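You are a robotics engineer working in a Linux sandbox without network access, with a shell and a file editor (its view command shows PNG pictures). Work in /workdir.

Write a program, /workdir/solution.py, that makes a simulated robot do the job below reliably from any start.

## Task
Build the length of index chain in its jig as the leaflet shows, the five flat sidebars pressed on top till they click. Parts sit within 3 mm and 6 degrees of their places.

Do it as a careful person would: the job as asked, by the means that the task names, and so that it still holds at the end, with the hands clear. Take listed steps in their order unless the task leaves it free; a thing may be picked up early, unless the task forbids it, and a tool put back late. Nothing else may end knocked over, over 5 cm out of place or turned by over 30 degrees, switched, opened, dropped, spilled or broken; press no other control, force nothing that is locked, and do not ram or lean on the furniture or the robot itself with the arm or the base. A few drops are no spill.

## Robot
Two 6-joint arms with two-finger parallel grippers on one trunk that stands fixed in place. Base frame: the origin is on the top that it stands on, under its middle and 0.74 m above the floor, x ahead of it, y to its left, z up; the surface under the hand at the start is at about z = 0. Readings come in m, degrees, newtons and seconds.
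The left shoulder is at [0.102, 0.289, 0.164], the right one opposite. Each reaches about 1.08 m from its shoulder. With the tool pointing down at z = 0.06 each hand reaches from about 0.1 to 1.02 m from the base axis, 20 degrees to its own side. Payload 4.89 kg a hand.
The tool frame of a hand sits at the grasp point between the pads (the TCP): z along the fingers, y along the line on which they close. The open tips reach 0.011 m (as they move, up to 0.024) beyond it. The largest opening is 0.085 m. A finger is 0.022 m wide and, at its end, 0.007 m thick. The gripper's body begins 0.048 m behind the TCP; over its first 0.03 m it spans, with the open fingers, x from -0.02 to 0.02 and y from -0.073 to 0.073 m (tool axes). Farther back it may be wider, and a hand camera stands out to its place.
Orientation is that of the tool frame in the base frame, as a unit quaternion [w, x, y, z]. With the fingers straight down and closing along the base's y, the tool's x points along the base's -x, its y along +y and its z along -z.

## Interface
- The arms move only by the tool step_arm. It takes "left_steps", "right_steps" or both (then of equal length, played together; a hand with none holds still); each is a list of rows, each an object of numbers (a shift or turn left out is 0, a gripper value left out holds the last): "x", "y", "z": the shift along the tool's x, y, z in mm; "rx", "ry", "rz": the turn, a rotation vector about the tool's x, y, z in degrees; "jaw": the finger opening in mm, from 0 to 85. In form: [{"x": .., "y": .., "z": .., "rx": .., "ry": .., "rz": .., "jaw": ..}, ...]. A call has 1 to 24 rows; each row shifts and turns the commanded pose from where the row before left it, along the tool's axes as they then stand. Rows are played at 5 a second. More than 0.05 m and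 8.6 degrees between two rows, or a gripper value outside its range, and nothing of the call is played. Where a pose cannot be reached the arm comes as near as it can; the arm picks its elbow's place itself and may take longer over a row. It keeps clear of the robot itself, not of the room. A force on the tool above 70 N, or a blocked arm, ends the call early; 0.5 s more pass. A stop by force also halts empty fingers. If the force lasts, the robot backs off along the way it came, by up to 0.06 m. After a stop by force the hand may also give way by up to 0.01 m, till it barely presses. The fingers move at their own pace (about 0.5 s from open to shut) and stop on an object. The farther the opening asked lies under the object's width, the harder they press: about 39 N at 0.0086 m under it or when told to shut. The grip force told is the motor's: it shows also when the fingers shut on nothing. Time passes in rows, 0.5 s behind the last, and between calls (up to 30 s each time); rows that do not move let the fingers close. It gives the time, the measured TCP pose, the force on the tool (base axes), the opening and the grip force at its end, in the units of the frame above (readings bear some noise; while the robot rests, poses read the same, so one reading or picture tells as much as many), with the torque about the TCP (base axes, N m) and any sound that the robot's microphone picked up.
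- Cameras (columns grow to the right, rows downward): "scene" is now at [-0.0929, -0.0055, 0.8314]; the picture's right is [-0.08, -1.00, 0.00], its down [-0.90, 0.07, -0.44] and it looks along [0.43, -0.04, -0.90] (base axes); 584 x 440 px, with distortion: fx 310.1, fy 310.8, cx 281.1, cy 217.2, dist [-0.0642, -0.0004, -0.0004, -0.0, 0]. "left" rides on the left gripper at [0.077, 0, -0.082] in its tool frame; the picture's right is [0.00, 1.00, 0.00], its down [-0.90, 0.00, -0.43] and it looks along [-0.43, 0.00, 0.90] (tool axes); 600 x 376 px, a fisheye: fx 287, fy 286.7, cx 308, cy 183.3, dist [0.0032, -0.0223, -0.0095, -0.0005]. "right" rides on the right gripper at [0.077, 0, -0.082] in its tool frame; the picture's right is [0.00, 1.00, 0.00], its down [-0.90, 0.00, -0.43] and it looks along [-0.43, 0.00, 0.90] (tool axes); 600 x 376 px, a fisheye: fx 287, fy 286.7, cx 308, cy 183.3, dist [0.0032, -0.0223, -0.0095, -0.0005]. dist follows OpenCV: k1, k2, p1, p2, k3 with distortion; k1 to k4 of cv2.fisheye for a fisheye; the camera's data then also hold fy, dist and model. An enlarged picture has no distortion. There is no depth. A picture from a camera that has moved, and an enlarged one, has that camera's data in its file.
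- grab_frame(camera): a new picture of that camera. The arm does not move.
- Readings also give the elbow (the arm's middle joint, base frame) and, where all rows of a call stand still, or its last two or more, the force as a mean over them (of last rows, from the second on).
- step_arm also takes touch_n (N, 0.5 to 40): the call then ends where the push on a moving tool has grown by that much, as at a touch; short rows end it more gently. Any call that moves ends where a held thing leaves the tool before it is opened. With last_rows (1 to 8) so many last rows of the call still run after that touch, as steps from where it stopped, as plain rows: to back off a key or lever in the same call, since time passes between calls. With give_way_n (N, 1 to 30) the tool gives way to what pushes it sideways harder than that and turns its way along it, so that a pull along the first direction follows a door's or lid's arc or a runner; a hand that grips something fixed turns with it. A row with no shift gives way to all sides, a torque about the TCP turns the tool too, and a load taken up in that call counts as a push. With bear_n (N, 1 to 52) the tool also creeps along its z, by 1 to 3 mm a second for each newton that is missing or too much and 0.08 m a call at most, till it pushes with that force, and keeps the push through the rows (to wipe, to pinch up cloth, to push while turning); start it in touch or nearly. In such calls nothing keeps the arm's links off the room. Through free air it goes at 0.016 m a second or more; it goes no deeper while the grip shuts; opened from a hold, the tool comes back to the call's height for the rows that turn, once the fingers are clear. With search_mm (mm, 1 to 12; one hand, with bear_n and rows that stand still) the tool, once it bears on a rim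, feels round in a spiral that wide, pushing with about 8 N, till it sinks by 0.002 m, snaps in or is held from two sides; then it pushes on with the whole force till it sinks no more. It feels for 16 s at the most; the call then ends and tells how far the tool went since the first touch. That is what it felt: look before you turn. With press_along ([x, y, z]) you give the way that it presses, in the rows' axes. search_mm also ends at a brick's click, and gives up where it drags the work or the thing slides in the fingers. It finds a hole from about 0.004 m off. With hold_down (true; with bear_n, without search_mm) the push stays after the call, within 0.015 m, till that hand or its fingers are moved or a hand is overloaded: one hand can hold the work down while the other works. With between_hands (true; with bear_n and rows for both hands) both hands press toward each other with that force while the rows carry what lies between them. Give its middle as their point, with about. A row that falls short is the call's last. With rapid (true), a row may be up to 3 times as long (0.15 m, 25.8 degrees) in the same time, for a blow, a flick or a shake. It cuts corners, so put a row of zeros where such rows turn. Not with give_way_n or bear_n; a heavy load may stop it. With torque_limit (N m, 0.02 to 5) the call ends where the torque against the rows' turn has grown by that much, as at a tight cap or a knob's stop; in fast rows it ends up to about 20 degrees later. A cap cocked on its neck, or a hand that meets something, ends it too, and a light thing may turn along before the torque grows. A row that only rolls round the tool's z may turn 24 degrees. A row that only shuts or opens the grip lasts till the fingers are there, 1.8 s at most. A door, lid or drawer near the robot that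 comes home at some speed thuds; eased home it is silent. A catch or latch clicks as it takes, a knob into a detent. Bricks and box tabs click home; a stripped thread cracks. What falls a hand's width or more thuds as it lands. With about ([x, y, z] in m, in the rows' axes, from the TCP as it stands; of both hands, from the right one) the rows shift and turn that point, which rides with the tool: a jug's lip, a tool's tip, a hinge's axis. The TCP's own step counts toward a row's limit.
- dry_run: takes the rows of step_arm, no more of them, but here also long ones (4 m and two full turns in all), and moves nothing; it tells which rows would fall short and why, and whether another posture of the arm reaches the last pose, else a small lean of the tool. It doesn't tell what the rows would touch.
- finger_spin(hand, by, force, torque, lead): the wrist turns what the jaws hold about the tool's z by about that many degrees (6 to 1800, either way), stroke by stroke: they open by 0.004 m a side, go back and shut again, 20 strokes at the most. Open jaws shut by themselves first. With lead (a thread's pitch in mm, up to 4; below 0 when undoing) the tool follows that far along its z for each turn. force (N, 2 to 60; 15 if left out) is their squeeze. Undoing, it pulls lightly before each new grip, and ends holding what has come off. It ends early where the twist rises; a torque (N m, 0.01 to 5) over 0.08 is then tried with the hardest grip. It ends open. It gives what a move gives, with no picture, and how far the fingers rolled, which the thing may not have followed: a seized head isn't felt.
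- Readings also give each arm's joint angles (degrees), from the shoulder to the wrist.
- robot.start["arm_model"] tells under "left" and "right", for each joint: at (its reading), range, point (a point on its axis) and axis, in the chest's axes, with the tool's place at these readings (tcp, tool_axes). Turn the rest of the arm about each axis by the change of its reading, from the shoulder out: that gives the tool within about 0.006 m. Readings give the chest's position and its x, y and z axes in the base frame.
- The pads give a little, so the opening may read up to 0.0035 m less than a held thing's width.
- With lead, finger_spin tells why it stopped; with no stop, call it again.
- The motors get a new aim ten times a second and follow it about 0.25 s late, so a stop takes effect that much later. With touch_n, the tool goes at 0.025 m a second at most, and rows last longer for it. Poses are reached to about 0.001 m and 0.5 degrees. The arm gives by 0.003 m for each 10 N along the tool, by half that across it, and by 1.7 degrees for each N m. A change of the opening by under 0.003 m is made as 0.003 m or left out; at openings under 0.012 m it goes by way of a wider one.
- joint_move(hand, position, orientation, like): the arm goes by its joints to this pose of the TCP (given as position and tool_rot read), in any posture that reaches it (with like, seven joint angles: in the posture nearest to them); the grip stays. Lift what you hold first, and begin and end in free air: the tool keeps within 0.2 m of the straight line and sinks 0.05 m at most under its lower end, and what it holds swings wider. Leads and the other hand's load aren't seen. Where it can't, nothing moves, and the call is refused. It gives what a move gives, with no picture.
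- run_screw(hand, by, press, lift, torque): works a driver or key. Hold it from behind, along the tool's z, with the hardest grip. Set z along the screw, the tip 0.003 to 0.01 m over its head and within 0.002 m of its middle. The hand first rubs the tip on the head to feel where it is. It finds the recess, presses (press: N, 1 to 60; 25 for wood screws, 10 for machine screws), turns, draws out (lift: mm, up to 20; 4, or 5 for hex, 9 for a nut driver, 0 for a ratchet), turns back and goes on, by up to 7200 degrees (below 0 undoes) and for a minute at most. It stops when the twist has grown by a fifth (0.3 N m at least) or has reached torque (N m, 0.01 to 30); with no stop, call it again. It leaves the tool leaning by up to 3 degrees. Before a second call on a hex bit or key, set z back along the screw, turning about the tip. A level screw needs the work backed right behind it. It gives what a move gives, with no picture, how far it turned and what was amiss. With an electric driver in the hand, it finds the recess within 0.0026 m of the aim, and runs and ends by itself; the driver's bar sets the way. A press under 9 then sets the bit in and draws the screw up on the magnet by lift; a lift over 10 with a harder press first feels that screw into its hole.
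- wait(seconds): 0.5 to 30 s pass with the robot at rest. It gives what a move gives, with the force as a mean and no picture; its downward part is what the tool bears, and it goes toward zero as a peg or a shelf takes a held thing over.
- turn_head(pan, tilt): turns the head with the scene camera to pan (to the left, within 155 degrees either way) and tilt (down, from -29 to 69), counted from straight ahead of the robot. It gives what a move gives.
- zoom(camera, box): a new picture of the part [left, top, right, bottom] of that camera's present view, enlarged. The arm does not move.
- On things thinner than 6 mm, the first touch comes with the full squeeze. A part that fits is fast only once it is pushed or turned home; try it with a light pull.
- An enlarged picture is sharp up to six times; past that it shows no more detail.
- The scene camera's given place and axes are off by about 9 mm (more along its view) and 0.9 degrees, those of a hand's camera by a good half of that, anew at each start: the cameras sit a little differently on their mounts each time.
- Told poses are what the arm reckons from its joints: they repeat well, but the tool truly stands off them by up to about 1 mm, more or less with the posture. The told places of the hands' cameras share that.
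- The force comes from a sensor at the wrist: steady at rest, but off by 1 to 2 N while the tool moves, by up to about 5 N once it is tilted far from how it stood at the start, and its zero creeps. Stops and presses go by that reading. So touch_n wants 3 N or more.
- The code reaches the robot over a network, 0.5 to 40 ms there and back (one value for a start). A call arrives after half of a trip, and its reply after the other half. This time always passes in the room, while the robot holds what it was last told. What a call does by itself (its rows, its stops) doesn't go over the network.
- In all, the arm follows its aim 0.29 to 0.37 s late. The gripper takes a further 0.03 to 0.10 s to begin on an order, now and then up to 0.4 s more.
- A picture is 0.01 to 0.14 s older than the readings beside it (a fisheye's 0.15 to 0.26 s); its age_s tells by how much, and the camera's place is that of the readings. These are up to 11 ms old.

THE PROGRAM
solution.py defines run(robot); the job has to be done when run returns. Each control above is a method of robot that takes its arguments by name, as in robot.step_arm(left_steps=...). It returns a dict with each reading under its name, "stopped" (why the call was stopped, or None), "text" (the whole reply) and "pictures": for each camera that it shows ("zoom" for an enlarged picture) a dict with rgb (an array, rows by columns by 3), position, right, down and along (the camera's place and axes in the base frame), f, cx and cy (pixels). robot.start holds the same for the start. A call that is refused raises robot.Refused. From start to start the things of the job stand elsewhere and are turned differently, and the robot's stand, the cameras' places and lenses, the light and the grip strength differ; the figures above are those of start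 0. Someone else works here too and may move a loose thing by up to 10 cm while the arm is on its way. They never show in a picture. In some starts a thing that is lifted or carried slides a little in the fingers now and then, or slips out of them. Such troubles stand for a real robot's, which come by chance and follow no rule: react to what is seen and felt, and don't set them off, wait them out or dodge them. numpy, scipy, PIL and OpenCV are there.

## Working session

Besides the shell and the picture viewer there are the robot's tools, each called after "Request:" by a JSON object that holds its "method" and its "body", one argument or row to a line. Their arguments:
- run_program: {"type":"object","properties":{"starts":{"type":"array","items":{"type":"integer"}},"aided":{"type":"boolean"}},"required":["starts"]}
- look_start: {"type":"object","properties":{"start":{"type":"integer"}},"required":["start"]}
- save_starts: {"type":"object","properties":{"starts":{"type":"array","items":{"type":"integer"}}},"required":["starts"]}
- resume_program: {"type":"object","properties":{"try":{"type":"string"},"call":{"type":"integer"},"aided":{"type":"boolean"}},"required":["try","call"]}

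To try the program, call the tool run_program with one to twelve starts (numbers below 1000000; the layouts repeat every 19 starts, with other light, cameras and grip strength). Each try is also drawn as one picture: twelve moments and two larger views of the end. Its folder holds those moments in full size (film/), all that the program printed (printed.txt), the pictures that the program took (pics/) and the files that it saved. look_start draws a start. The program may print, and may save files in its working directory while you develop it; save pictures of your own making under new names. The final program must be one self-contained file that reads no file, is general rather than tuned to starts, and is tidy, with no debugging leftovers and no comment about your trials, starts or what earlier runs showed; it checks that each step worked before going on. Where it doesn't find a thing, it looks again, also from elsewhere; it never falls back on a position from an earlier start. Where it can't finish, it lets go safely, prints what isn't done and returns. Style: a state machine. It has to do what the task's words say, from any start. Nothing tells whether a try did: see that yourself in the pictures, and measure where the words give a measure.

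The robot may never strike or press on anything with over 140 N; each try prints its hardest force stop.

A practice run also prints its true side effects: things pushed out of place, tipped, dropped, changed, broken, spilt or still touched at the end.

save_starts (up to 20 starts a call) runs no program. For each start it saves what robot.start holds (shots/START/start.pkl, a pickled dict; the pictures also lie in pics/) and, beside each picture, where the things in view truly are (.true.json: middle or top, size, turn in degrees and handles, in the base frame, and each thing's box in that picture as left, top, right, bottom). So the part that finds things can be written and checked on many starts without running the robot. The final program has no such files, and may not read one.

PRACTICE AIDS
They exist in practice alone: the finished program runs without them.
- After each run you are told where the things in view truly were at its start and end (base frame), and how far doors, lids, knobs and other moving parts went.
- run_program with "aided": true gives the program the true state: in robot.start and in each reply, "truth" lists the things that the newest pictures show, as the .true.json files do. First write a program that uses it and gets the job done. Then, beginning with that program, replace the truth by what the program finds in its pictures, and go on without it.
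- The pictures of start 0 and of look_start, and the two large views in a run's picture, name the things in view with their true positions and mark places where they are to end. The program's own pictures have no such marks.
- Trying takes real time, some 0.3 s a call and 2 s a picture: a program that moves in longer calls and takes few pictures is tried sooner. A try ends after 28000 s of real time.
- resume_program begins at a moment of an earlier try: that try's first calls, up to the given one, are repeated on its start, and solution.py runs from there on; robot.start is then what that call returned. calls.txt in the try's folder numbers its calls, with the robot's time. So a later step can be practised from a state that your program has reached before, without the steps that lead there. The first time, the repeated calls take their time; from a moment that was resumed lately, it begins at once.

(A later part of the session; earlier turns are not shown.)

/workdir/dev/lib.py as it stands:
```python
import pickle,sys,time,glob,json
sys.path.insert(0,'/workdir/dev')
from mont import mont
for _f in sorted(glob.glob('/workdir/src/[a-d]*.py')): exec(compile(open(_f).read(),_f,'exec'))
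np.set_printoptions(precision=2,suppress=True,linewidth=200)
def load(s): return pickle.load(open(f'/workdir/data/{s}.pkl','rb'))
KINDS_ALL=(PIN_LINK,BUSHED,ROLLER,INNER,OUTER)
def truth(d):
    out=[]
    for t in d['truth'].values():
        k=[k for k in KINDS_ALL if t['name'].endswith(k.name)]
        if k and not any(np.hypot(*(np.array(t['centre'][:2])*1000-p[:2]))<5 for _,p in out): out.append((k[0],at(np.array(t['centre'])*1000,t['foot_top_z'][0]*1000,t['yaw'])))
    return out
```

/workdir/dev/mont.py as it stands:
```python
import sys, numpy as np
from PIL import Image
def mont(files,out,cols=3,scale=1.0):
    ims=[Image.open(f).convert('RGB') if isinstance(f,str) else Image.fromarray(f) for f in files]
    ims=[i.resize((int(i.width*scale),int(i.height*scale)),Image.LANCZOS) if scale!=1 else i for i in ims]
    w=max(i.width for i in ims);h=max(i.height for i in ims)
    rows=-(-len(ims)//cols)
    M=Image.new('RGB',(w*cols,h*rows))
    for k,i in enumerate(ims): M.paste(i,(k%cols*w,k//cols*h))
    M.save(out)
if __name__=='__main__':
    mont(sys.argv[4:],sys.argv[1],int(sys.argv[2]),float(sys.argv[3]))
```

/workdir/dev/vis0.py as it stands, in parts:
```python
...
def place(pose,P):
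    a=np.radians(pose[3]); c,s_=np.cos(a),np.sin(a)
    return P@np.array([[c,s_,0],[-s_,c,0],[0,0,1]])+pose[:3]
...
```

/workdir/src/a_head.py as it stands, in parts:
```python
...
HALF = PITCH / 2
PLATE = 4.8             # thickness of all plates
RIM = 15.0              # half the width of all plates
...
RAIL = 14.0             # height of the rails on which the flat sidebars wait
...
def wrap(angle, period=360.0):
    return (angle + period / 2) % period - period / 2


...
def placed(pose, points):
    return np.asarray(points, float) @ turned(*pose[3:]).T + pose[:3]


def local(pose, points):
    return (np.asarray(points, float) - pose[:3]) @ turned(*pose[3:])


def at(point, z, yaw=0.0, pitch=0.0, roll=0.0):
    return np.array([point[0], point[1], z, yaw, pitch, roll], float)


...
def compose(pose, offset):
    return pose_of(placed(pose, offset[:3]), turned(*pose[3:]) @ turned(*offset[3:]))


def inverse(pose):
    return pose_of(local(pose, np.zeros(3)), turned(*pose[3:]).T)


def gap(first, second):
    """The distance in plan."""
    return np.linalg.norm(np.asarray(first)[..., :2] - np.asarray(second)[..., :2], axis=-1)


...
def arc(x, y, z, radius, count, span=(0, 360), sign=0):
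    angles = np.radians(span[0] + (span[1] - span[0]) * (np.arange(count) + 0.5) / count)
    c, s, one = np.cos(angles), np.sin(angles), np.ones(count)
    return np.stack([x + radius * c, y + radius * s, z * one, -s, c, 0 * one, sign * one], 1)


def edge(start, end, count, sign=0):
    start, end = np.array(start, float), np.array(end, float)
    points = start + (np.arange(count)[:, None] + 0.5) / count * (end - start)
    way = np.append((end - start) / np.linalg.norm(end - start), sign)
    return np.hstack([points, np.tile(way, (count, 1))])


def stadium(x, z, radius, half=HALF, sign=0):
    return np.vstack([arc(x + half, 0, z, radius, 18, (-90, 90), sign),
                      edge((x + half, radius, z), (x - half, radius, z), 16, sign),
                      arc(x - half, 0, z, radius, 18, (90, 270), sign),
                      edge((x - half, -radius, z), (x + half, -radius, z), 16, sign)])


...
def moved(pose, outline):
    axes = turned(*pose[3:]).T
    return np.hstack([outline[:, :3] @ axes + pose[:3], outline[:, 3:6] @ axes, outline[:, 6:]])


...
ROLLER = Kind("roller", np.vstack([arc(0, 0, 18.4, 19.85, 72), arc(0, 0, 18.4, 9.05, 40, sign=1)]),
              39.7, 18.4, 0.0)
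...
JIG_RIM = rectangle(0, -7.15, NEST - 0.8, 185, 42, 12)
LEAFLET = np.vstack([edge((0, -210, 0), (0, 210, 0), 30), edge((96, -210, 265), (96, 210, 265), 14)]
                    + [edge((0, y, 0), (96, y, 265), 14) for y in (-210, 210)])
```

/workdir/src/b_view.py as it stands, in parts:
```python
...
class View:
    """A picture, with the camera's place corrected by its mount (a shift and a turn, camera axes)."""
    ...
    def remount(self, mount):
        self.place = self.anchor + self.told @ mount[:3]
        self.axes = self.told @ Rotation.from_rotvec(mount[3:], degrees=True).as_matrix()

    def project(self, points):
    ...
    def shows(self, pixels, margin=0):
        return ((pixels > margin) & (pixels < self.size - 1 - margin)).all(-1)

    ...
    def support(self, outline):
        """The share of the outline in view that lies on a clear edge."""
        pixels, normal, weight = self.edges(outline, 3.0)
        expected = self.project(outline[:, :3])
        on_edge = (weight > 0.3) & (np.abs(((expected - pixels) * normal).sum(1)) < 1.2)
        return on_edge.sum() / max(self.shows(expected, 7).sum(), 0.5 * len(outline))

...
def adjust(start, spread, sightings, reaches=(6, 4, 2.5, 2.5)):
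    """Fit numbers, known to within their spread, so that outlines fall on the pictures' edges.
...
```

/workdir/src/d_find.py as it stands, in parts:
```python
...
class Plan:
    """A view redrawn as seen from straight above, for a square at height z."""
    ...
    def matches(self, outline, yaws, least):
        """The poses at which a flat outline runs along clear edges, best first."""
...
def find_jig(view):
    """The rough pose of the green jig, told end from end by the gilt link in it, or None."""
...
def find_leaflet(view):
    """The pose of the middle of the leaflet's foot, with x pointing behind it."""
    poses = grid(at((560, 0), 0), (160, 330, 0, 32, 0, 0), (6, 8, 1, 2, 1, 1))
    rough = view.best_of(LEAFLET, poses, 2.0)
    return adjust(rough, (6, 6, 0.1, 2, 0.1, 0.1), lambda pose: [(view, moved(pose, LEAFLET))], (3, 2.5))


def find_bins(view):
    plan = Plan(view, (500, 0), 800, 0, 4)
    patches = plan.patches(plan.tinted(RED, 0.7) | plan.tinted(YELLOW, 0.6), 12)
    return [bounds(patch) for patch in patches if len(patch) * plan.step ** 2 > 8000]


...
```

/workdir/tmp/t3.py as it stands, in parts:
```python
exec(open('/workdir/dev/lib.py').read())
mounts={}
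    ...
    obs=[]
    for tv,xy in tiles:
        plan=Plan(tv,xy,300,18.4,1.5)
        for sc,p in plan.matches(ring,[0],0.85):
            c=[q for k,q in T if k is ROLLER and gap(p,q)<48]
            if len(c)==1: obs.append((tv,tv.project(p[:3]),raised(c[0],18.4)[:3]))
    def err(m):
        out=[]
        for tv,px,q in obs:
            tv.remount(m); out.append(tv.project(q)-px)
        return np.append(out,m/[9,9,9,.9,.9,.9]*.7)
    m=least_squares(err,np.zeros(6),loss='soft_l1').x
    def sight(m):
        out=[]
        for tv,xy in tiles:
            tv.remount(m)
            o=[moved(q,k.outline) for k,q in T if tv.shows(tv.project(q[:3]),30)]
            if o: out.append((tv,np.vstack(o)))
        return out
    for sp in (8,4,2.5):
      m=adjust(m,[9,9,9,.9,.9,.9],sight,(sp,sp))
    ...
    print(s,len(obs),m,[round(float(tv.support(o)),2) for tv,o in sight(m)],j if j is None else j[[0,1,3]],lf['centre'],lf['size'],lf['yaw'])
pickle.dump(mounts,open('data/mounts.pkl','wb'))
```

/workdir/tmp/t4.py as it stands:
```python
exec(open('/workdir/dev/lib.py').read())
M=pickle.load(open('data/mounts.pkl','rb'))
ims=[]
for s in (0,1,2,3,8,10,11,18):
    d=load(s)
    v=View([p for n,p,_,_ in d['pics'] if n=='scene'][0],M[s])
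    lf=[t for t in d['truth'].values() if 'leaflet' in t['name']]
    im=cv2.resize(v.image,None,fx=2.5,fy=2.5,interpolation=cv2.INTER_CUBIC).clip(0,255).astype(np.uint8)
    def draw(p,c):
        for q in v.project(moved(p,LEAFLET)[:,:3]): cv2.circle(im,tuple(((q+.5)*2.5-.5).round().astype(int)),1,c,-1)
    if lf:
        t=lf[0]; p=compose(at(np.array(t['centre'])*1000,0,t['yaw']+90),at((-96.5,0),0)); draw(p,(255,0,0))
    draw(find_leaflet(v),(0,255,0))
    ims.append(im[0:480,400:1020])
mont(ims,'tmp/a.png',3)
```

View /workdir/tmp/a.png

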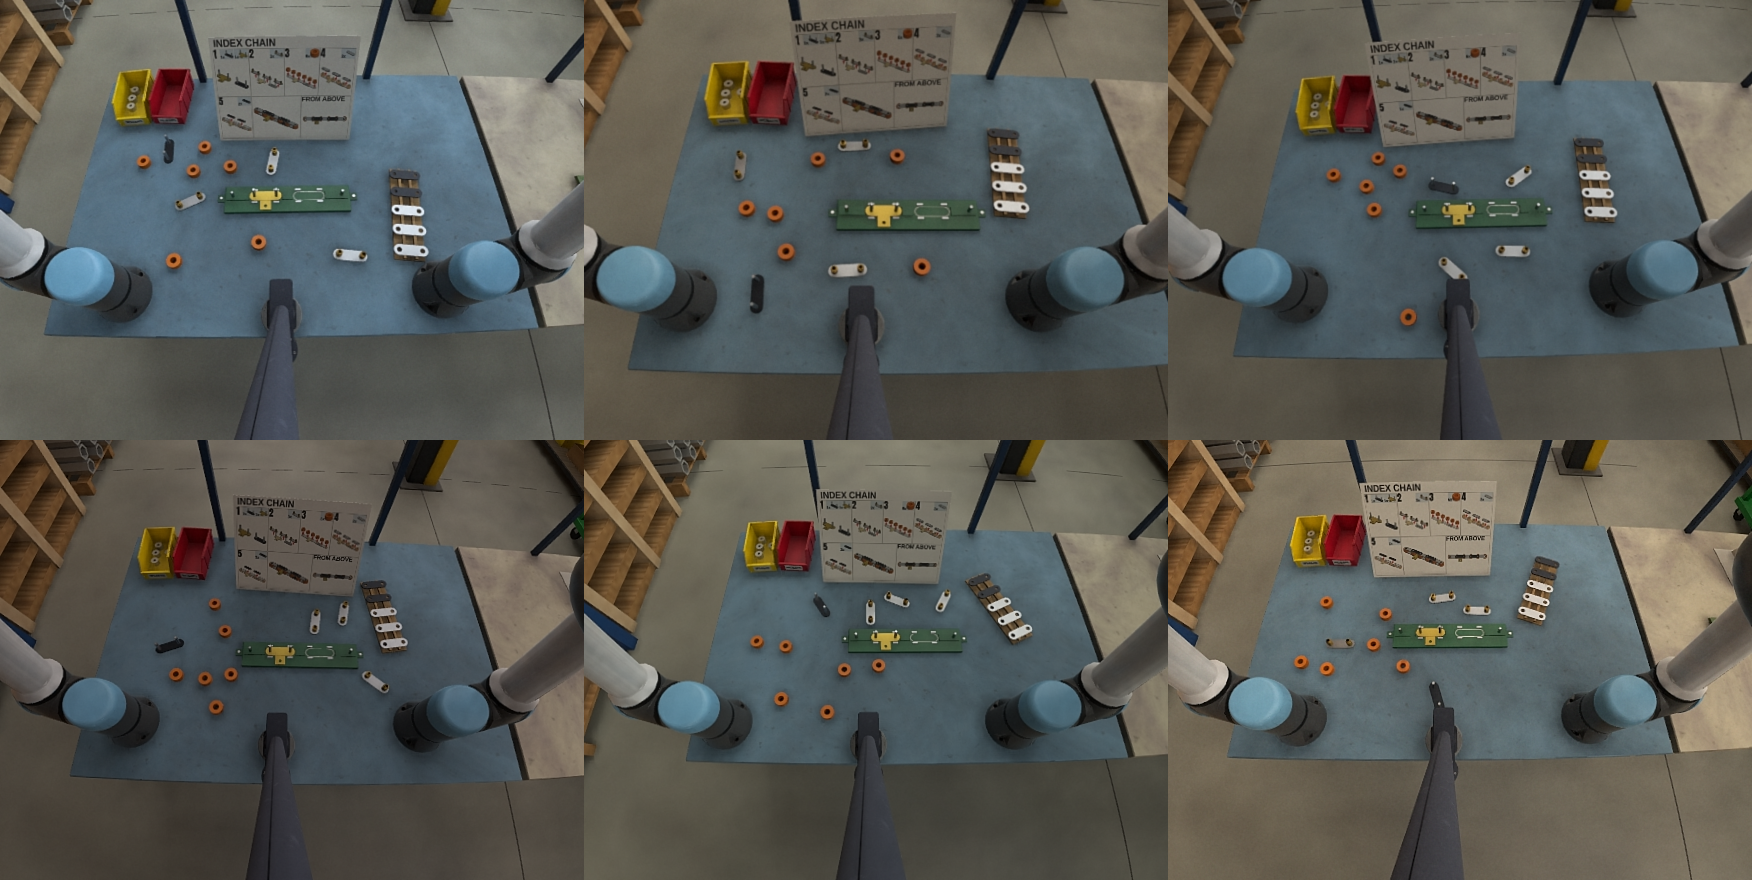

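```bash
cd /workdir; python3 - <<'E'
s=open('tmp/t3.py').read()
s=s.replace("""    def sight(m):
        out=[]
        for tv,xy in tiles:
            tv.remount(m)
            o=[moved(q,k.outline) for k,q in T if tv.shows(tv.project(q[:3]),30)]
            if o: out.append((tv,np.vstack(o)))
        return out
""","""    S=[]
    for tv,xy in tiles:
        tv.remount(m)
        o=[moved(q,k.outline) for k,q in T if tv.shows(tv.project(q[:3]),30)]
        if o: S.append((tv,np.vstack(o)))
    def sight(m):
        for tv,o in S: tv.remount(m)
        return S
""")
open('tmp/t3.py','w').write(s)
E
export OMP_NUM_THREADS=1; time python3 tmp/t3.py | tail -10 && python3 tmp/t4.py
```

```text
9 10 [-1.66 -5.78 -5.62 -0.22  0.05  0.25] [1.0, 0.9, 0.73, 0.93, 0.85, 0.93] [ 340.75 -116.25  -90.  ] [0.659, -0.089, 0.133] [0.42, 0.193, 0.265] -79.0
10 10 [ 1.99  2.41  4.75 -0.76  0.38 -0.37] [0.97, 0.77, 1.0, 1.0, 0.9, 0.99] [339.5  -16.25 -90.  ] 0 0 0
11 7 [-6.4  -2.13  0.19 -1.13 -0.27  0.53] [0.85, 1.0, 0.97, 0.9, 0.96] [ 340.75 -113.75  -90.  ] [0.641, -0.141, 0.133] [0.42, 0.193, 0.265] -86.0
12 9 [-0.14 -4.18  8.99 -0.5  -0.41  0.34] [1.0, 0.91, 0.7, 1.0, 0.86, 0.93] [ 340.75 -111.25  -90.  ] [0.665, -0.14, 0.133] [0.42, 0.193, 0.265] -97.0
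13 8 [ 2.63  4.31 20.02 -0.26 -0.45  0.42] [0.95, 0.89, 1.0, 0.97, 0.92, 0.93] [ 292.   -111.25  -90.  ] [0.593, -0.079, 0.133] [0.42, 0.193, 0.265] -88.0
14 10 [ 0.92  4.25  3.53  0.93 -0.18 -0.36] [1.0, 1.0, 1.0, 0.95, 0.83, 0.9] [339.5 -65.  -90. ] [0.654, -0.041, 0.133] [0.42, 0.193, 0.265] -96.0
15 9 [-0.85  7.13  1.93 -0.22  0.37  0.75] [0.99, 1.0, 1.0, 0.86, 0.82, 0.95] [ 340.75 -113.75  -90.  ] [0.671, -0.08, 0.133] [0.42, 0.193, 0.265] -74.0
16 7 [ 1.79  8.41  2.05 -0.16  0.02  0.41] [1.0, 0.91, 0.91, 0.84, 0.93, 0.95] [ 292. -115.  -90.] [0.634, -0.178, 0.133] [0.42, 0.193, 0.265] -91.0
17 11 [-1.17  4.29 -9.13  0.65 -0.61 -0.01] [1.0, 0.91, 0.88, 0.88, 0.77, 0.99] [292.  35. -90.] [0.621, 0.023, 0.133] [0.42, 0.193, 0.265] -100.0
18 7 [12.33  2.22  1.96  0.36 -0.38  1.22] [0.77, 0.9, 0.99, 1.0, 0.87, 0.98] [242.  187.5 -90. ] [0.576, 0.117, 0.133] [0.42, 0.193, 0.265] -93.0
real	0m12.065s
user	0m11.854s
sys	0m0.411s
```

View /workdir/tmp/a.png

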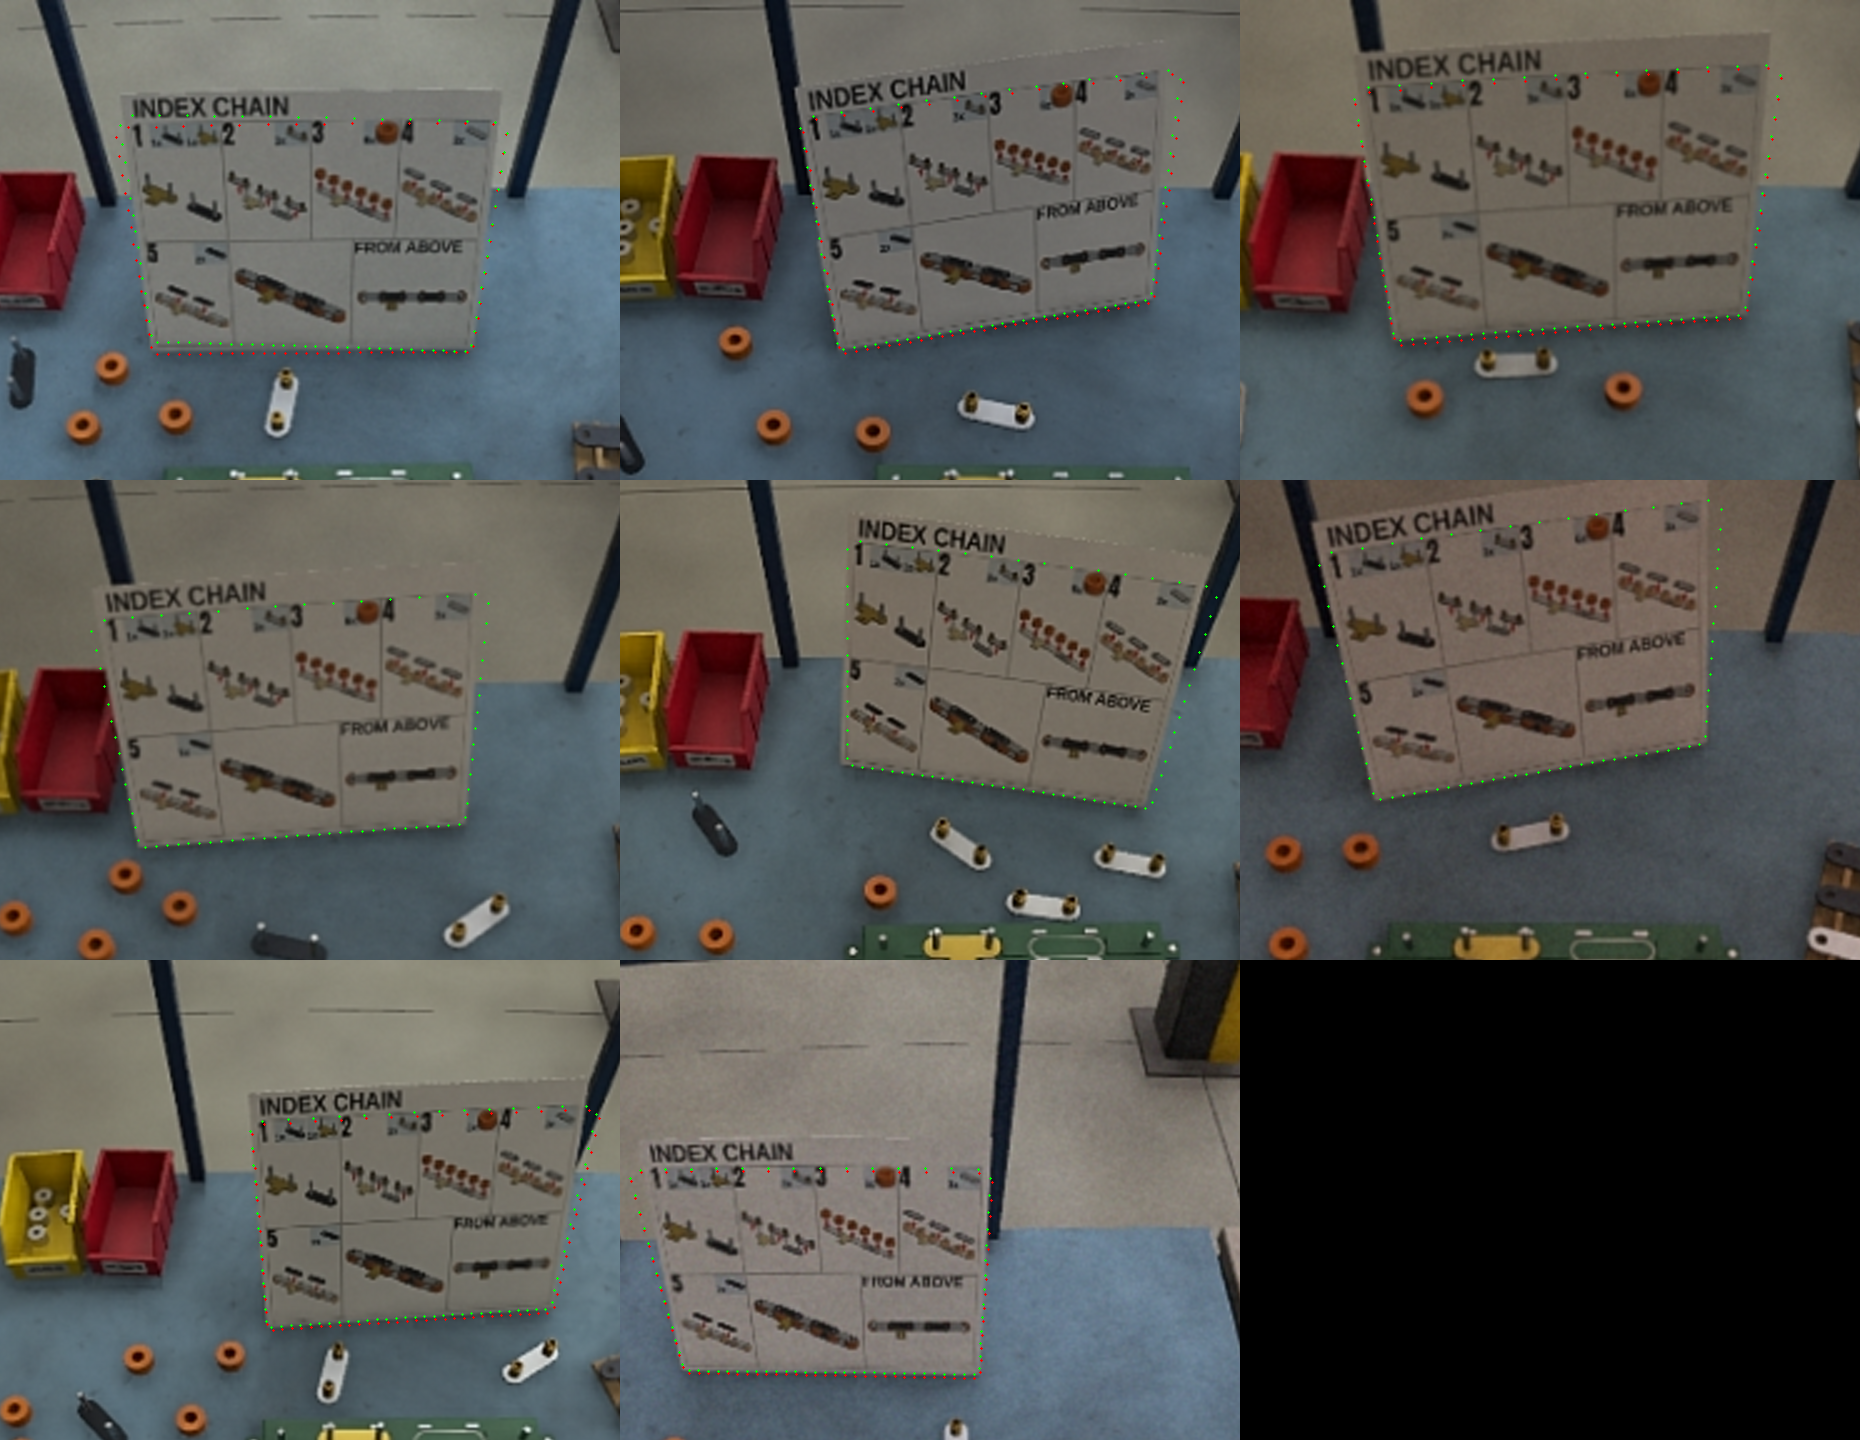

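```bash
cd /workdir; cat > tmp/t5.py <<'E'
exec(open('/workdir/dev/lib.py').read())
M=pickle.load(open('data/mounts.pkl','rb'))
S=[]
for s in range(19):
    d=load(s)
    v=View([p for n,p,_,_ in d['pics'] if n=='scene'][0],M[s])
    lf=[t for t in d['truth'].values() if 'leaflet' in t['name']]
    if lf:
        t=lf[0]; S.append((v,compose(at(np.array(t['centre'])*1000,0,t['yaw']+90),at((-96.5,0),0))))
def shape(n):
    x0,z0,x1,z1,w=n
    return np.vstack([edge((x0, -w, z0), (x0, w, z0), 30), edge((x1, -w, z1), (x1, w, z1), 14)]
                    + [edge((x0, y, z0), (x1, y, z1), 14) for y in (-w, w)])
for x1 in (130,145,160,175,190):
    n=adjust([2,3,x1,263,210],[3,3,20,1,2],lambda n:[(v,moved(p,shape(n))) for v,p in S],(4,3,2.5))
    print(n,np.mean([v.support(moved(p,shape(n))) for v,p in S]))
E
python3 tmp/t5.py
```

```text
[  3.22   3.29 150.42 261.81 210.81] 0.8802083333333333
[  3.09   3.45 154.19 263.06 211.07] 0.8871527777777777
[  3.1    3.44 154.28 263.09 211.08] 0.8854166666666666
[  3.08   3.46 154.54 263.12 211.1 ] 0.8845486111111112
[  3.03   3.54 156.11 263.44 211.2 ] 0.8880208333333333
```

```bash
cd /workdir; python3 - <<'E'
s=open('src/a_head.py').read()
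i=s.index('LEAFLET = ')
s=s[:i]+'''LEAFLET = np.vstack([edge((3, -211, 3), (3, 211, 3), 30), edge((154, -211, 263), (154, 211, 263), 14)]
                    + [edge((3, y, 3), (154, y, 263), 14) for y in (-211, 211)])
'''
open('src/a_head.py','w').write(s)
E
cat > tmp/t6.py <<'E'
exec(open('/workdir/dev/lib.py').read())
M=pickle.load(open('data/mounts.pkl','rb'))
for s in range(19):
    d=load(s)
    v=View([p for n,p,_,_ in d['pics'] if n=='scene'][0],M[s])
    lf=[t for t in d['truth'].values() if 'leaflet' in t['name']]
    t0=time.time(); f=find_leaflet(v); t0=time.time()-t0
    e=None
    if lf:
        t=lf[0]; p=compose(at(np.array(t['centre'])*1000,0,t['yaw']+90),at((-96.5,0),0)); e=compose(inverse(p),f)[[0,1,3]]
    bins=[(np.array(t['centre'][:2])*1000,t['yaw']) for t in d['truth'].values() if 'bin' in t['name']]
    print(s,f[[0,1,3]],e,round(v.support(moved(f,LEAFLET)),2),round(t0,2),[(p[[0,1,3]].round(),h.round()) for p,h in find_bins(v)],bins)
E
python3 tmp/t6.py
```

```text
0 [550.82 -15.16  -0.75] [0.3  0.16 0.25] 0.94 1.66 [(array([783., 464.,  86.]), array([142., 130.]))] [(array([724., 500.]), -87.0), (array([724., 370.]), -94.0)]
1 [587.85 -88.7   12.09] [0.31 0.31 0.09] 0.86 1.59 [(array([776., 364.,  90.]), array([140., 132.]))] [(array([724., 270.]), -94.0)]
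2 [556.37 -42.74   5.48] [ 0.48  1.31 -0.52] 0.93 1.61 [(array([722., 364.,  90.]), array([140., 130.]))] [(array([674., 270.]), -94.0)]
3 [532.96  18.78   3.37] None 0.78 1.54 [(array([724., 418.,  90.]), array([138., 128.]))] [(array([674., 450.]), -87.0), (array([674., 320.]), -94.0)]
4 [529.26 -54.14  -2.95] [0.59 0.84 0.05] 0.92 1.59 [(array([722., 416.,  90.]), array([144., 130.]))] [(array([674., 450.]), -87.0), (array([674., 320.]), -94.0)]
5 [571.43 -44.81  -1.53] [ 0.88  2.52 -0.53] 0.82 1.55 [(array([776., 364.,  90.]), array([140., 132.]))] [(array([724., 400.]), -87.0), (array([724., 270.]), -94.0)]
6 [576.72  43.68   0.94] [ 0.23  1.36 -0.06] 0.93 1.57 [(array([781., 460.,  87.]), array([138., 130.]))] [(array([724., 370.]), -94.0)]
7 [558.73 -26.3   -2.19] [ 0.12  1.33 -0.19] 0.76 1.61 [(array([781., 471.,  87.]), array([150., 131.]))] []
8 [ 594.87 -105.39  -10.59] None 0.86 1.58 [(array([776., 362.,  90.]), array([142., 132.]))] [(array([724., 270.]), -94.0)]
9 [ 564.61 -107.97   11.21] [ 0.23 -0.62  0.21] 0.93 1.54 [(array([780., 367.,  87.]), array([143., 129.]))] [(array([724., 270.]), -94.0)]
10 [593.23  -6.77  12.92] None 0.97 1.55 [(array([776., 470.,  90.]), array([146., 132.]))] []
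11 [ 545.78 -147.74    4.31] [ 1.05 -0.08  0.31] 0.92 1.5 [(array([776., 364.,  90.]), array([140., 132.]))] [(array([724., 270.]), -94.0)]
12 [ 569.27 -127.85   -6.88] [0.   0.39 0.12] 0.92 1.59 [(array([776., 364.,  90.]), array([140., 132.]))] [(array([724., 270.]), -94.0)]
13 [496.86 -82.46   2.48] [ 0.3  -0.11  0.48] 0.83 1.57 [(array([730., 367.,  87.]), array([143., 128.]))] [(array([674., 270.]), -94.0)]
14 [559.06 -28.92  -6.07] [ 0.82  2.09 -0.07] 0.92 1.66 [(array([776., 416.,  90.]), array([144., 132.]))] [(array([724., 320.]), -94.0)]
15 [ 579.28 -107.33   16.17] [ 0.8  -0.99  0.17] 0.92 1.59 [(array([783., 368.,  86.]), array([143., 131.]))] [(array([724., 270.]), -94.0)]
16 [ 536.94 -176.89   -0.42] [-0.56 -0.58  0.58] 0.89 1.56 [(array([724., 364.,  90.]), array([140., 132.]))] [(array([674., 270.]), -94.0)]
17 [527.28  40.99  -9.78] [1.08 1.44 0.22] 0.94 1.57 [(array([726., 522.,  90.]), array([146., 130.]))] [(array([674., 550.]), -87.0)]
18 [479.65 123.23  -2.56] [-0.04  1.18  0.44] 0.88 1.54 [(array([672., 660.,  90.]), array([136., 128.]))] [(array([624., 570.]), -94.0)]
```

```bash
cd /workdir; cat > tmp/t7.py <<'E'
exec(open('/workdir/dev/lib.py').read())
M=pickle.load(open('data/mounts.pkl','rb'))
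RING=arc(0,0,0,19.85,72); STAD=stadium(0,0,RIM)
rows=[]
def feats(plan,p):
    def sample(pts):
        q=placed(p,np.array(pts,float)); ij=np.clip(np.round((q[:,:2]-plan.points[0,0,:2])/plan.step).astype(int),0,len(plan.points)-1)
        l=plan.logs[ij[:,1],ij[:,0]]-plan.table
        return np.column_stack([l[:,0]-l[:,1],l[:,2]-l[:,1],l.mean(1)])
    face=sample(list(itertools.product(range(-10,11,4),range(-10,11,4),[0])))
    side=sample(list(itertools.product(range(-30,31,4),(-25,-21,21,25),[0])))
    stud=sample([(sx*HALF+x,y,0) for sx in(-1,1) for x in range(-12,13,3) for y in range(-12,13,3) if x*x+y*y<150])
    ring=sample(arc(0,0,0,14.5,24)[:,:3])
    return face,side,stud,ring
for s in range(19):
    d=load(s); T=truth(d)
    wide=View([p for n,p,_,_ in d['pics'] if n=='scene'][0],M[s]); jig=find_jig(wide); leaf=find_leaflet(wide)
    for n,pic,xy,mount in d['pics']:
        if n=='scene': continue
        if n=='tile': v=View(pic,M[s]); mid=xy
        else:
            v=View(pic,mount,xy[:3]); mid=(v.place-v.axes[:,2]*v.place[2]/v.axes[2,2]*0.7)[:2]
        for z in (PLATE,RAIL+PLATE):
            plan=Plan(v,mid,288,z,1.5)
            for name,o,yaws in (('link',STAD,np.arange(0,180,5.)),('ring',RING,[0.])):
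                if name=='ring' and z<10: continue
                for sc,p in plan.matches(o,yaws,0.5):
                    near=[(k,q) for k,q in T if gap(p,q)<(14 if n=='tile' else 20) and (k is ROLLER)==(name=='ring') and (k is ROLLER or abs(wrap(p[3]-q[3],180))<12)]
                    onjig=(np.abs(local(jig,p[:3])[:2]-[0,-7])<[200,50]).all()
                    l=local(leaf,p[:3]); behind=l[0]>0 
                    rows.append(dict(s=s,n=n,z=z,name=name,sc=sc,p=p,k=near[0][0].name if near else None,q=near[0][1] if near else None,onjig=onjig,behind=behind,f=feats(plan,p)))
    print(s,len(rows),flush=True)
pickle.dump(rows,open('tmp/cands.pkl','wb'))
E
export OMP_NUM_THREADS=1; time python3 tmp/t7.py | tail -1
cat > tmp/t8.py <<'E'
exec(open('/workdir/dev/lib.py').read())
rows=pickle.load(open('tmp/cands.pkl','rb'))
def pc(x): return np.percentile(x,[0,2,10,50,90,98,100]).round(2)
for src in ('tile','hand'):
  for k in [k.name for k in KINDS_ALL]+['nolink','noring']:
    r=[r for r in rows if (r['n']=='tile')==(src=='tile') and (r['k']==k and (r['z']>10)==(k in('roller','inner sidebar','outer sidebar')) or r['k'] is None and 'no'+r['name']==k and not r['onjig'] and not r['behind'])]
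    print(src,k,len(r),'score',pc([x['sc'] for x in r]))
    i=3 if k in('roller','noring') else 0
    f=np.array([np.median(x['f'][i],0) for x in r]); print('    face r',pc(f[:,0]),'b',pc(f[:,1]),'L',pc(f[:,2]))
    if i==0:
        print('    wood',pc([np.mean(x['f'][1][:,0]-x['f'][1][:,1]>0.55) for x in r]),'gold',pc([np.mean(x['f'][2][:,0]-x['f'][2][:,1]>0.7) for x in r]), 'L-side',pc([np.median(x['f'][0][:,2])-np.median(x['f'][1][:,2]) for x in r]))
E
python3 tmp/t8.py
```

```text
18 6829
tile pin link 33 score [0.55 0.57 0.59 0.85 0.92 0.93 0.94]
    face r [0.12 0.12 0.14 0.16 0.17 0.17 0.17] b [-0.04 -0.04 -0.04 -0.03 -0.02 -0.01 -0.01] L [-1.05 -1.04 -1.02 -0.83 -0.69 -0.59 -0.52]
    wood [0. 0. 0. 0. 0. 0. 0.] gold [0. 0. 0. 0. 0. 0. 0.] L-side [-0.99 -0.99 -0.96 -0.77 -0.63 -0.52 -0.43]
tile bushed sidebar 81 score [0.53 0.59 0.63 0.78 0.92 0.96 0.96]
    face r [0.15 0.16 0.17 0.18 0.22 0.24 0.25] b [-0.15 -0.15 -0.12 -0.1  -0.09 -0.09  0.02] L [-0.63 -0.07  0.28  0.56  0.66  0.71  0.73]
    wood [0.   0.   0.   0.   0.03 0.06 0.08] gold [0.28 0.28 0.48 0.55 0.61 0.65 0.67] L-side [-0.31  0.03  0.34  0.7   0.8   0.88  0.98]
tile roller 204 score [0.5  0.57 0.79 0.98 0.98 0.99 0.99]
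    face r [0.7  0.72 0.74 0.77 0.8  0.82 0.83] b [-1.26 -1.2  -1.09 -0.9  -0.74 -0.69 -0.64] L [-0.73 -0.57 -0.19 -0.08  0.02  0.06  0.13]
tile inner sidebar 81 score [0.55 0.74 0.97 0.98 0.99 0.99 0.99]
    face r [0.15 0.16 0.17 0.18 0.19 0.19 0.19] b [-0.1  -0.1  -0.1  -0.09 -0.08 -0.07 -0.07] L [0.43 0.48 0.55 0.64 0.77 0.81 0.86]
    wood [0.5  0.77 0.98 1.   1.   1.   1.  ] gold [0.02 0.03 0.06 0.11 0.15 0.18 0.2 ] L-side [0.56 0.83 0.92 1.07 1.2  1.24 2.65]
tile outer sidebar 44 score [0.73 0.74 0.81 0.87 0.91 0.92 0.93]
    face r [0.14 0.14 0.15 0.16 0.17 0.17 0.17] b [-0.04 -0.04 -0.04 -0.03 -0.02 -0.02 -0.01] L [-0.67 -0.65 -0.61 -0.5  -0.44 -0.38 -0.36]
    wood [0.48 0.48 0.5  0.73 1.   1.   1.  ] gold [0.   0.   0.   0.   0.03 0.06 0.06] L-side [-0.6  -0.54 -0.46 -0.24 -0.04  0.04  0.08]
tile nolink 800 score [0.5  0.5  0.51 0.56 0.71 0.75 0.92]
    face r [0.   0.15 0.16 0.39 0.41 0.42 0.44] b [-2.9  -0.48 -0.46 -0.43 -0.01  0.01  0.03] L [-1.54 -1.04 -0.74 -0.46  0.11  0.54  0.8 ]
    wood [0.   0.   0.   0.03 0.25 0.5  1.  ] gold [0.   0.   0.   0.5  0.98 1.   1.  ] L-side [-1.52 -1.31 -1.01 -0.26  0.41  0.73  0.87]
tile noring 152 score [0.5  0.5  0.51 0.54 0.6  0.64 0.67]
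    face r [0.05 0.08 0.12 0.18 0.2  0.24 0.42] b [-2.74 -0.16 -0.13 -0.1  -0.01 -0.01  0.  ] L [-1.08 -1.03 -0.84  0.09  0.49  0.68  0.77]
hand pin link 17 score [0.57 0.6  0.66 0.88 0.96 0.98 0.98]
    face r [0.13 0.13 0.13 0.14 0.16 0.16 0.16] b [-0.05 -0.04 -0.03 -0.02 -0.01  0.01  0.01] L [-1.33 -1.28 -1.1  -0.73 -0.64 -0.57 -0.54]
    wood [0.   0.   0.   0.   0.   0.12 0.17] gold [0. 0. 0. 0. 0. 0. 0.] L-side [-1.14 -1.12 -1.03 -0.63 -0.54 -0.52 -0.52]
hand bushed sidebar 44 score [0.51 0.51 0.56 0.8  0.95 0.97 0.97]
    face r [0.16 0.17 0.18 0.19 0.25 0.29 0.3 ] b [-0.22 -0.18 -0.16 -0.1  -0.09 -0.08 -0.08] L [-0.34 -0.34 -0.26  0.29  0.56  0.63  0.64]
    wood [0.   0.   0.   0.   0.05 0.1  0.12] gold [0.23 0.23 0.41 0.5  0.6  0.7  0.7 ] L-side [-0.07 -0.06  0.07  0.48  0.82  1.54  1.67]
hand roller 96 score [0.5  0.53 0.64 0.96 0.98 0.98 0.98]
    face r [0.55 0.66 0.69 0.73 0.78 0.79 0.8 ] b [-1.25 -1.19 -1.09 -0.76 -0.66 -0.58 -0.34] L [-0.95 -0.91 -0.26 -0.06  0.02  0.05  0.16]
hand inner sidebar 75 score [0.54 0.55 0.61 0.81 0.97 0.98 0.98]
    face r [0.16 0.17 0.17 0.21 0.27 0.4  0.4 ] b [-0.44 -0.44 -0.15 -0.11 -0.09 -0.08 -0.08] L [-0.61 -0.55 -0.42 -0.07  0.51  0.6   0.62]
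    wood [0.  0.  0.5 1.  1.  1.  1. ] gold [0.02 0.04 0.05 0.09 0.16 0.93 0.94] L-side [-0.81 -0.74 -0.13  0.35  0.82  0.9   2.16]
hand outer sidebar 60 score [0.51 0.54 0.72 0.84 0.92 0.95 0.95]
    face r [0.14 0.14 0.14 0.16 0.22 0.23 0.39] b [-0.44 -0.1  -0.07 -0.02 -0.01 -0.   -0.  ] L [-1.5  -1.44 -1.35 -0.77 -0.51 -0.47 -0.46]
    wood [0.   0.41 0.5  0.75 1.   1.   1.  ] gold [0.   0.   0.   0.02 0.05 0.14 0.88] L-side [-1.17 -1.16 -1.08 -0.57 -0.31 -0.19  0.04]
hand nolink 1152 score [0.5  0.5  0.51 0.55 0.64 0.71 0.94]
    face r [-0.69 -0.24 -0.02  0.28  0.42  0.43  0.98] b [-1.45 -0.52 -0.49 -0.33  0.05  0.23  0.52] L [-1.64 -1.4  -0.97 -0.36 -0.07  0.4   0.56]
    wood [0.   0.   0.   0.09 0.5  0.58 1.  ] gold [0.   0.   0.   0.08 0.97 1.   1.  ] L-side [-1.77 -1.21 -0.87 -0.06  0.51  0.82  1.39]
hand noring 73 score [0.5  0.5  0.5  0.52 0.56 0.59 0.61]
    face r [-0.41 -0.17  0.12  0.2   0.4   0.42  0.77] b [-1.07 -0.5  -0.46 -0.12 -0.01  0.27  0.5 ] L [-1.43 -1.3  -0.96 -0.44  0.34  0.55  0.62]
real	1m47.109s
user	1m38.637s
sys	0m8.804s
```

```bash
cd /workdir; cat > tmp/t9.py <<'E'
exec(open('/workdir/dev/lib.py').read())
rows=pickle.load(open('tmp/cands.pkl','rb'))
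for s in range(19):
    T=truth(load(s))
    miss=[]
    for k,q in T:
        sc=max([r['sc'] for r in rows if r['s']==s and r['n']=='tile' and r['q'] is not None and gap(r['q'],q)<1]+[0])
        if sc<0.75: miss.append((k.name,q[:2].round().tolist(),round(float(sc),2)))
    print(s,len(T),miss)
for src in('tile','hand'):
  print(src)
  for r in rows:
    if (r['n']=='tile')!=(src=='tile') or r['k'] or r['onjig'] or r['behind'] or r['sc']<0.58: continue
    f=np.median(r['f'][0 if r['name']=='link' else 3],0)
    if r['name']=='link' and np.hypot(f[0]-.18,f[1]+.07)>.15: continue
    if r['name']=='ring' and np.hypot(f[0]-.75,f[1]+.9)>.45: continue
    T=truth(load(r['s'])); dmin=min(gap(r['p'],q) for k,q in T)
    if dmin>28: print(r['s'],r['n'],r['z'],r['name'],round(r['sc'],2),r['p'][[0,1,3]].round(),f,round(dmin))
E
python3 tmp/t9.py | cut -c1-200 | head -120
```

```text
0 15 [('bushed sidebar', [332.0, 269.0], 0.7)]
1 15 [('bushed sidebar', [84.0, 12.0], 0.63), ('bushed sidebar', [451.0, -80.0], 0.71)]
2 15 [('bushed sidebar', [502.0, 22.0], 0.72)]
3 15 [('bushed sidebar', [118.0, 12.0], 0.72)]
4 15 []
5 15 []
6 15 [('pin link', [130.0, 22.0], 0.7), ('bushed sidebar', [307.0, 337.0], 0.72), ('bushed sidebar', [429.0, -113.0], 0.74)]
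7 15 []
8 15 [('bushed sidebar', [403.0, -162.0], 0.73)]
9 15 [('bushed sidebar', [432.0, 86.0], 0.7), ('bushed sidebar', [467.0, -238.0], 0.73)]
10 15 []
11 15 []
12 15 [('pin link', [88.0, 58.0], 0.71), ('bushed sidebar', [466.0, -185.0], 0.7)]
13 15 [('bushed sidebar', [396.0, -281.0], 0.72)]
14 15 []
15 15 [('bushed sidebar', [439.0, -146.0], 0.7), ('bushed sidebar', [434.0, 1.0], 0.74)]
16 15 []
17 15 []
18 15 [('pin link', [44.0, 630.0], 0.0), ('roller', [174.0, 636.0], 0.0), ('bushed sidebar', [116.0, -23.0], 0.61)]
tile
1 tile 4.8 link 0.62 [-17. -10.  15.] [ 0.16  0.01 -0.27] 103
1 tile 18.8 link 0.62 [-20. -10.  15.] [ 0.16  0.01 -0.27] 106
2 tile 4.8 link 0.6 [-17.  -8.  10.] [ 0.16  0.01 -0.25] 158
2 tile 18.8 link 0.62 [-18.  -8.  10.] [ 0.16  0.01 -0.25] 159
3 tile 4.8 link 0.59 [-17. -10.  15.] [ 0.15  0.01 -0.32] 136
3 tile 18.8 link 0.6 [-18. -10.  15.] [ 0.15  0.01 -0.32] 137
4 tile 4.8 link 0.61 [-16.  -8.  15.] [ 0.16  0.01 -0.24] 224
4 tile 18.8 link 0.62 [-18.  -8.  15.] [ 0.16  0.01 -0.24] 225
4 tile 4.8 link 0.59 [ 510. -322.   10.] [ 0.16 -0.04 -0.63] 31
4 tile 4.8 link 0.59 [ 388. -340.    5.] [ 0.18 -0.09  0.38] 31
4 tile 18.8 link 0.59 [ 496. -318.   10.] [ 0.17 -0.04 -0.64] 37
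4 tile 18.8 link 0.59 [ 381. -334.    5.] [ 0.18 -0.1   0.15] 37
5 tile 4.8 link 0.58 [-17.  -8.  10.] [ 0.16  0.01 -0.3 ] 169
5 tile 18.8 link 0.59 [-18.  -8.  10.] [ 0.16  0.01 -0.29] 170
5 tile 4.8 link 0.62 [ 516. -403.   30.] [ 0.16 -0.04 -0.46] 30
5 tile 4.8 link 0.58 [ 459. -430.   30.] [ 0.18 -0.09  0.48] 29
5 tile 18.8 link 0.59 [ 502. -397.   25.] [ 0.16 -0.04 -0.52] 40
7 tile 4.8 link 0.59 [-16.  -8.  15.] [ 0.15  0.01 -0.26] 230
7 tile 18.8 link 0.59 [-17.  -8.  15.] [ 0.15  0.01 -0.26] 231
7 tile 4.8 link 0.65 [ 500. -313.   25.] [ 0.17 -0.03 -0.63] 30
7 tile 4.8 link 0.6 [ 388. -360.   20.] [ 0.2  -0.1  -0.08] 30
7 tile 18.8 link 0.63 [ 489. -307.   25.] [ 0.17 -0.04 -0.62] 38
7 tile 18.8 link 0.61 [ 380. -354.   20.] [ 0.19 -0.1   0.03] 39
7 tile 18.8 link 0.6 [ 434. -330.   25.] [ 0.19 -0.1   0.11] 39
8 tile 18.8 link 0.59 [-17. -10.  15.] [ 0.15  0.01 -0.32] 131
8 tile 4.8 link 0.79 [645. 412.  90.] [ 0.18 -0.12 -0.31] 189
8 tile 4.8 link 0.77 [645. 390.  90.] [ 0.18 -0.13 -0.31] 172
8 tile 4.8 link 0.76 [645. 268.  85.] [ 0.17 -0.11 -0.39] 117
8 tile 4.8 link 0.72 [645. 292.  85.] [ 0.18 -0.11 -0.34] 120
8 tile 18.8 link 0.81 [632. 405.  90.] [ 0.17 -0.13 -0.33] 175
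8 tile 18.8 link 0.77 [632. 393.  95.] [ 0.18 -0.13 -0.21] 165
8 tile 18.8 link 0.76 [632. 264.  85.] [ 0.17 -0.11 -0.37] 104
8 tile 18.8 link 0.74 [633. 288.  85.] [ 0.17 -0.11 -0.4 ] 108
8 tile 4.8 link 0.74 [644. 268.  85.] [ 0.17 -0.11 -0.25] 116
8 tile 4.8 link 0.64 [646. 296.  90.] [ 0.17 -0.11 -0.41] 123
8 tile 18.8 link 0.75 [633. 265.  85.] [ 0.17 -0.11 -0.29] 105
8 tile 18.8 link 0.65 [633. 290.  85.] [ 0.17 -0.11 -0.29] 108
8 tile 4.8 link 0.59 [ 328. -422.    0.] [ 0.18 -0.09  0.4 ] 32
8 tile 4.8 link 0.58 [ 388. -428.  175.] [ 0.16 -0.03 -0.53] 30
11 tile 4.8 link 0.6 [-17. -10.  15.] [ 0.16  0.01 -0.26] 143
11 tile 18.8 link 0.61 [-18. -10.  15.] [ 0.16  0.01 -0.26] 144
11 tile 4.8 link 0.62 [ 276. -472.   20.] [ 0.17 -0.08  0.51] 30
11 tile 4.8 link 0.6 [ 333. -454.   20.] [ 0.16 -0.08  0.21] 30
11 tile 4.8 link 0.6 [ 393. -434.   25.] [ 0.16 -0.04 -0.46] 31
11 tile 4.8 link 0.58 [ 278. -470.   20.] [ 0.16 -0.08  0.16] 31
11 tile 18.8 link 0.6 [ 387. -428.   15.] [ 0.16 -0.03 -0.43] 38
11 tile 18.8 link 0.6 [ 328. -445.   25.] [ 0.17 -0.08  0.24] 40
12 tile 4.8 link 0.58 [-100.   25.  175.] [ 0.18 -0.01 -0.64] 190
12 tile 18.8 link 0.77 [632. 405.  90.] [ 0.17 -0.14 -0.23] 226
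12 tile 4.8 link 0.58 [ 456. -422.  170.] [ 0.17 -0.09  0.5 ] 32
12 tile 18.8 link 0.58 [ 447. -415.  175.] [ 0.18 -0.1   0.16] 37
14 tile 4.8 link 0.63 [-17.  -6.  10.] [ 0.16  0.   -0.27] 209
14 tile 18.8 link 0.63 [-18.  -6.  10.] [ 0.16  0.   -0.27] 211
14 tile 4.8 link 0.58 [ 352. -374.  165.] [ 0.16 -0.02 -0.47] 32
15 tile 4.8 link 0.6 [ 288. -382.    5.] [ 0.19 -0.1   0.24] 31
15 tile 4.8 link 0.59 [ 406. -368.    5.] [ 0.18 -0.04 -0.67] 31
15 tile 4.8 link 0.59 [ 345. -374.   10.] [ 0.2 -0.1  0.1] 32
15 tile 18.8 link 0.61 [ 280. -376.    5.] [ 0.2  -0.11  0.04] 37
16 tile 4.8 link 0.61 [ 406. -385.   10.] [ 0.16 -0.03 -0.56] 30
16 tile 4.8 link 0.6 [ 285. -400.    5.] [ 0.18 -0.1   0.24] 30
16 tile 18.8 link 0.6 [ 279. -392.    5.] [ 0.19 -0.1   0.16] 38
16 tile 18.8 link 0.58 [ 339. -385.    5.] [ 0.19 -0.1   0.31] 37
17 tile 4.8 link 0.59 [-14. -10.  15.] [ 0.16  0.01 -0.29] 185
17 tile 4.8 link 0.72 [594. 554.  95.] [ 0.17 -0.12 -0.4 ] 185
17 tile 18.8 link 0.75 [584. 543.  90.] [ 0.16 -0.12 -0.51] 170
17 tile 18.8 link 0.72 [582. 424.  85.] [ 0.19 -0.1  -0.52] 127
17 tile 18.8 link 0.69 [580. 411.  80.] [ 0.2  -0.09 -0.49] 127
17 tile 18.8 link 0.68 [582. 530.  90.] [ 0.17 -0.15 -0.46] 161
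hand
3 left 4.8 link 0.76 [480. 605.   0.] [ 0.21 -0.19 -0.08] 241
3 left 4.8 link 0.66 [237. 605.   0.] [ 0.22 -0.18 -0.25] 294
3 left 4.8 link 0.66 [252. 605.   0.] [ 0.22 -0.19 -0.24] 285
3 left 4.8 link 0.65 [303. 605.   0.] [ 0.21 -0.2  -0.25] 259
3 left 4.8 link 0.65 [419. 605.   0.] [ 0.21 -0.2  -0.22] 233
3 left 4.8 link 0.65 [455. 605.   0.] [ 0.21 -0.19 -0.12] 236
3 left 4.8 link 0.64 [390. 605.   0.] [ 0.21 -0.2  -0.21] 234
3 left 4.8 link 0.64 [273. 605.   0.] [ 0.22 -0.19 -0.23] 274
3 left 4.8 link 0.64 [353. 605.   0.] [ 0.21 -0.19 -0.26] 241
3 left 4.8 link 0.64 [366. 606.   0.] [ 0.21 -0.19 -0.25] 240
3 left 18.8 link 0.75 [471. 608.   0.] [ 0.21 -0.19 -0.08] 242
3 left 18.8 link 0.67 [252. 608.   0.] [ 0.22 -0.18 -0.24] 288
3 left 18.8 link 0.65 [276. 608.   0.] [ 0.22 -0.19 -0.24] 275
3 left 18.8 link 0.64 [414. 608.   0.] [ 0.21 -0.2  -0.23] 236
3 left 18.8 link 0.64 [390. 608.   0.] [ 0.21 -0.2  -0.21] 237
3 left 18.8 link 0.64 [350. 608.   0.] [ 0.21 -0.19 -0.27] 245
3 left 18.8 link 0.64 [327. 608.   0.] [ 0.21 -0.2  -0.26] 252
3 left 18.8 link 0.64 [291. 608.   0.] [ 0.21 -0.2  -0.23] 267
3 left 18.8 link 0.64 [450. 608.   0.] [ 0.21 -0.19 -0.12] 238
3 left 18.8 link 0.64 [305. 608.   0.] [ 0.21 -0.2  -0.25] 261
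3 left 18.8 link 0.64 [368. 608.   0.] [ 0.21 -0.2  -0.24] 241
4 left 4.8 link 0.73 [485. 602.   0.] [ 0.21 -0.2  -0.  ] 305
4 left 4.8 link 0.65 [455. 602.   0.] [ 0.21 -0.2  -0.08] 289
4 left 4.8 link 0.64 [244. 600.   0.] [ 0.22 -0.2  -0.19] 254
4 left 4.8 link 0.64 [263. 599.   0.] [ 0.22 -0.2  -0.2 ] 249
4 left 4.8 link 0.64 [376. 600.   0.] [ 0.21 -0.2  -0.2 ] 256
4 left 4.8 link 0.64 [415. 602.   0.] [ 0.21 -0.2  -0.16] 270
4 left 4.8 link 0.63 [398. 602.   0.] [ 0.21 -0.2  -0.18] 264
4 left 4.8 link 0.63 [358. 600.   0.] [ 0.21 -0.2  -0.21] 251
4 left 4.8 link 0.63 [323. 600.   0.] [ 0.21 -0.2  -0.19] 247
4 left 4.8 link 0.62 [296. 600.   0.] [ 0.21 -0.2  -0.18] 246
```

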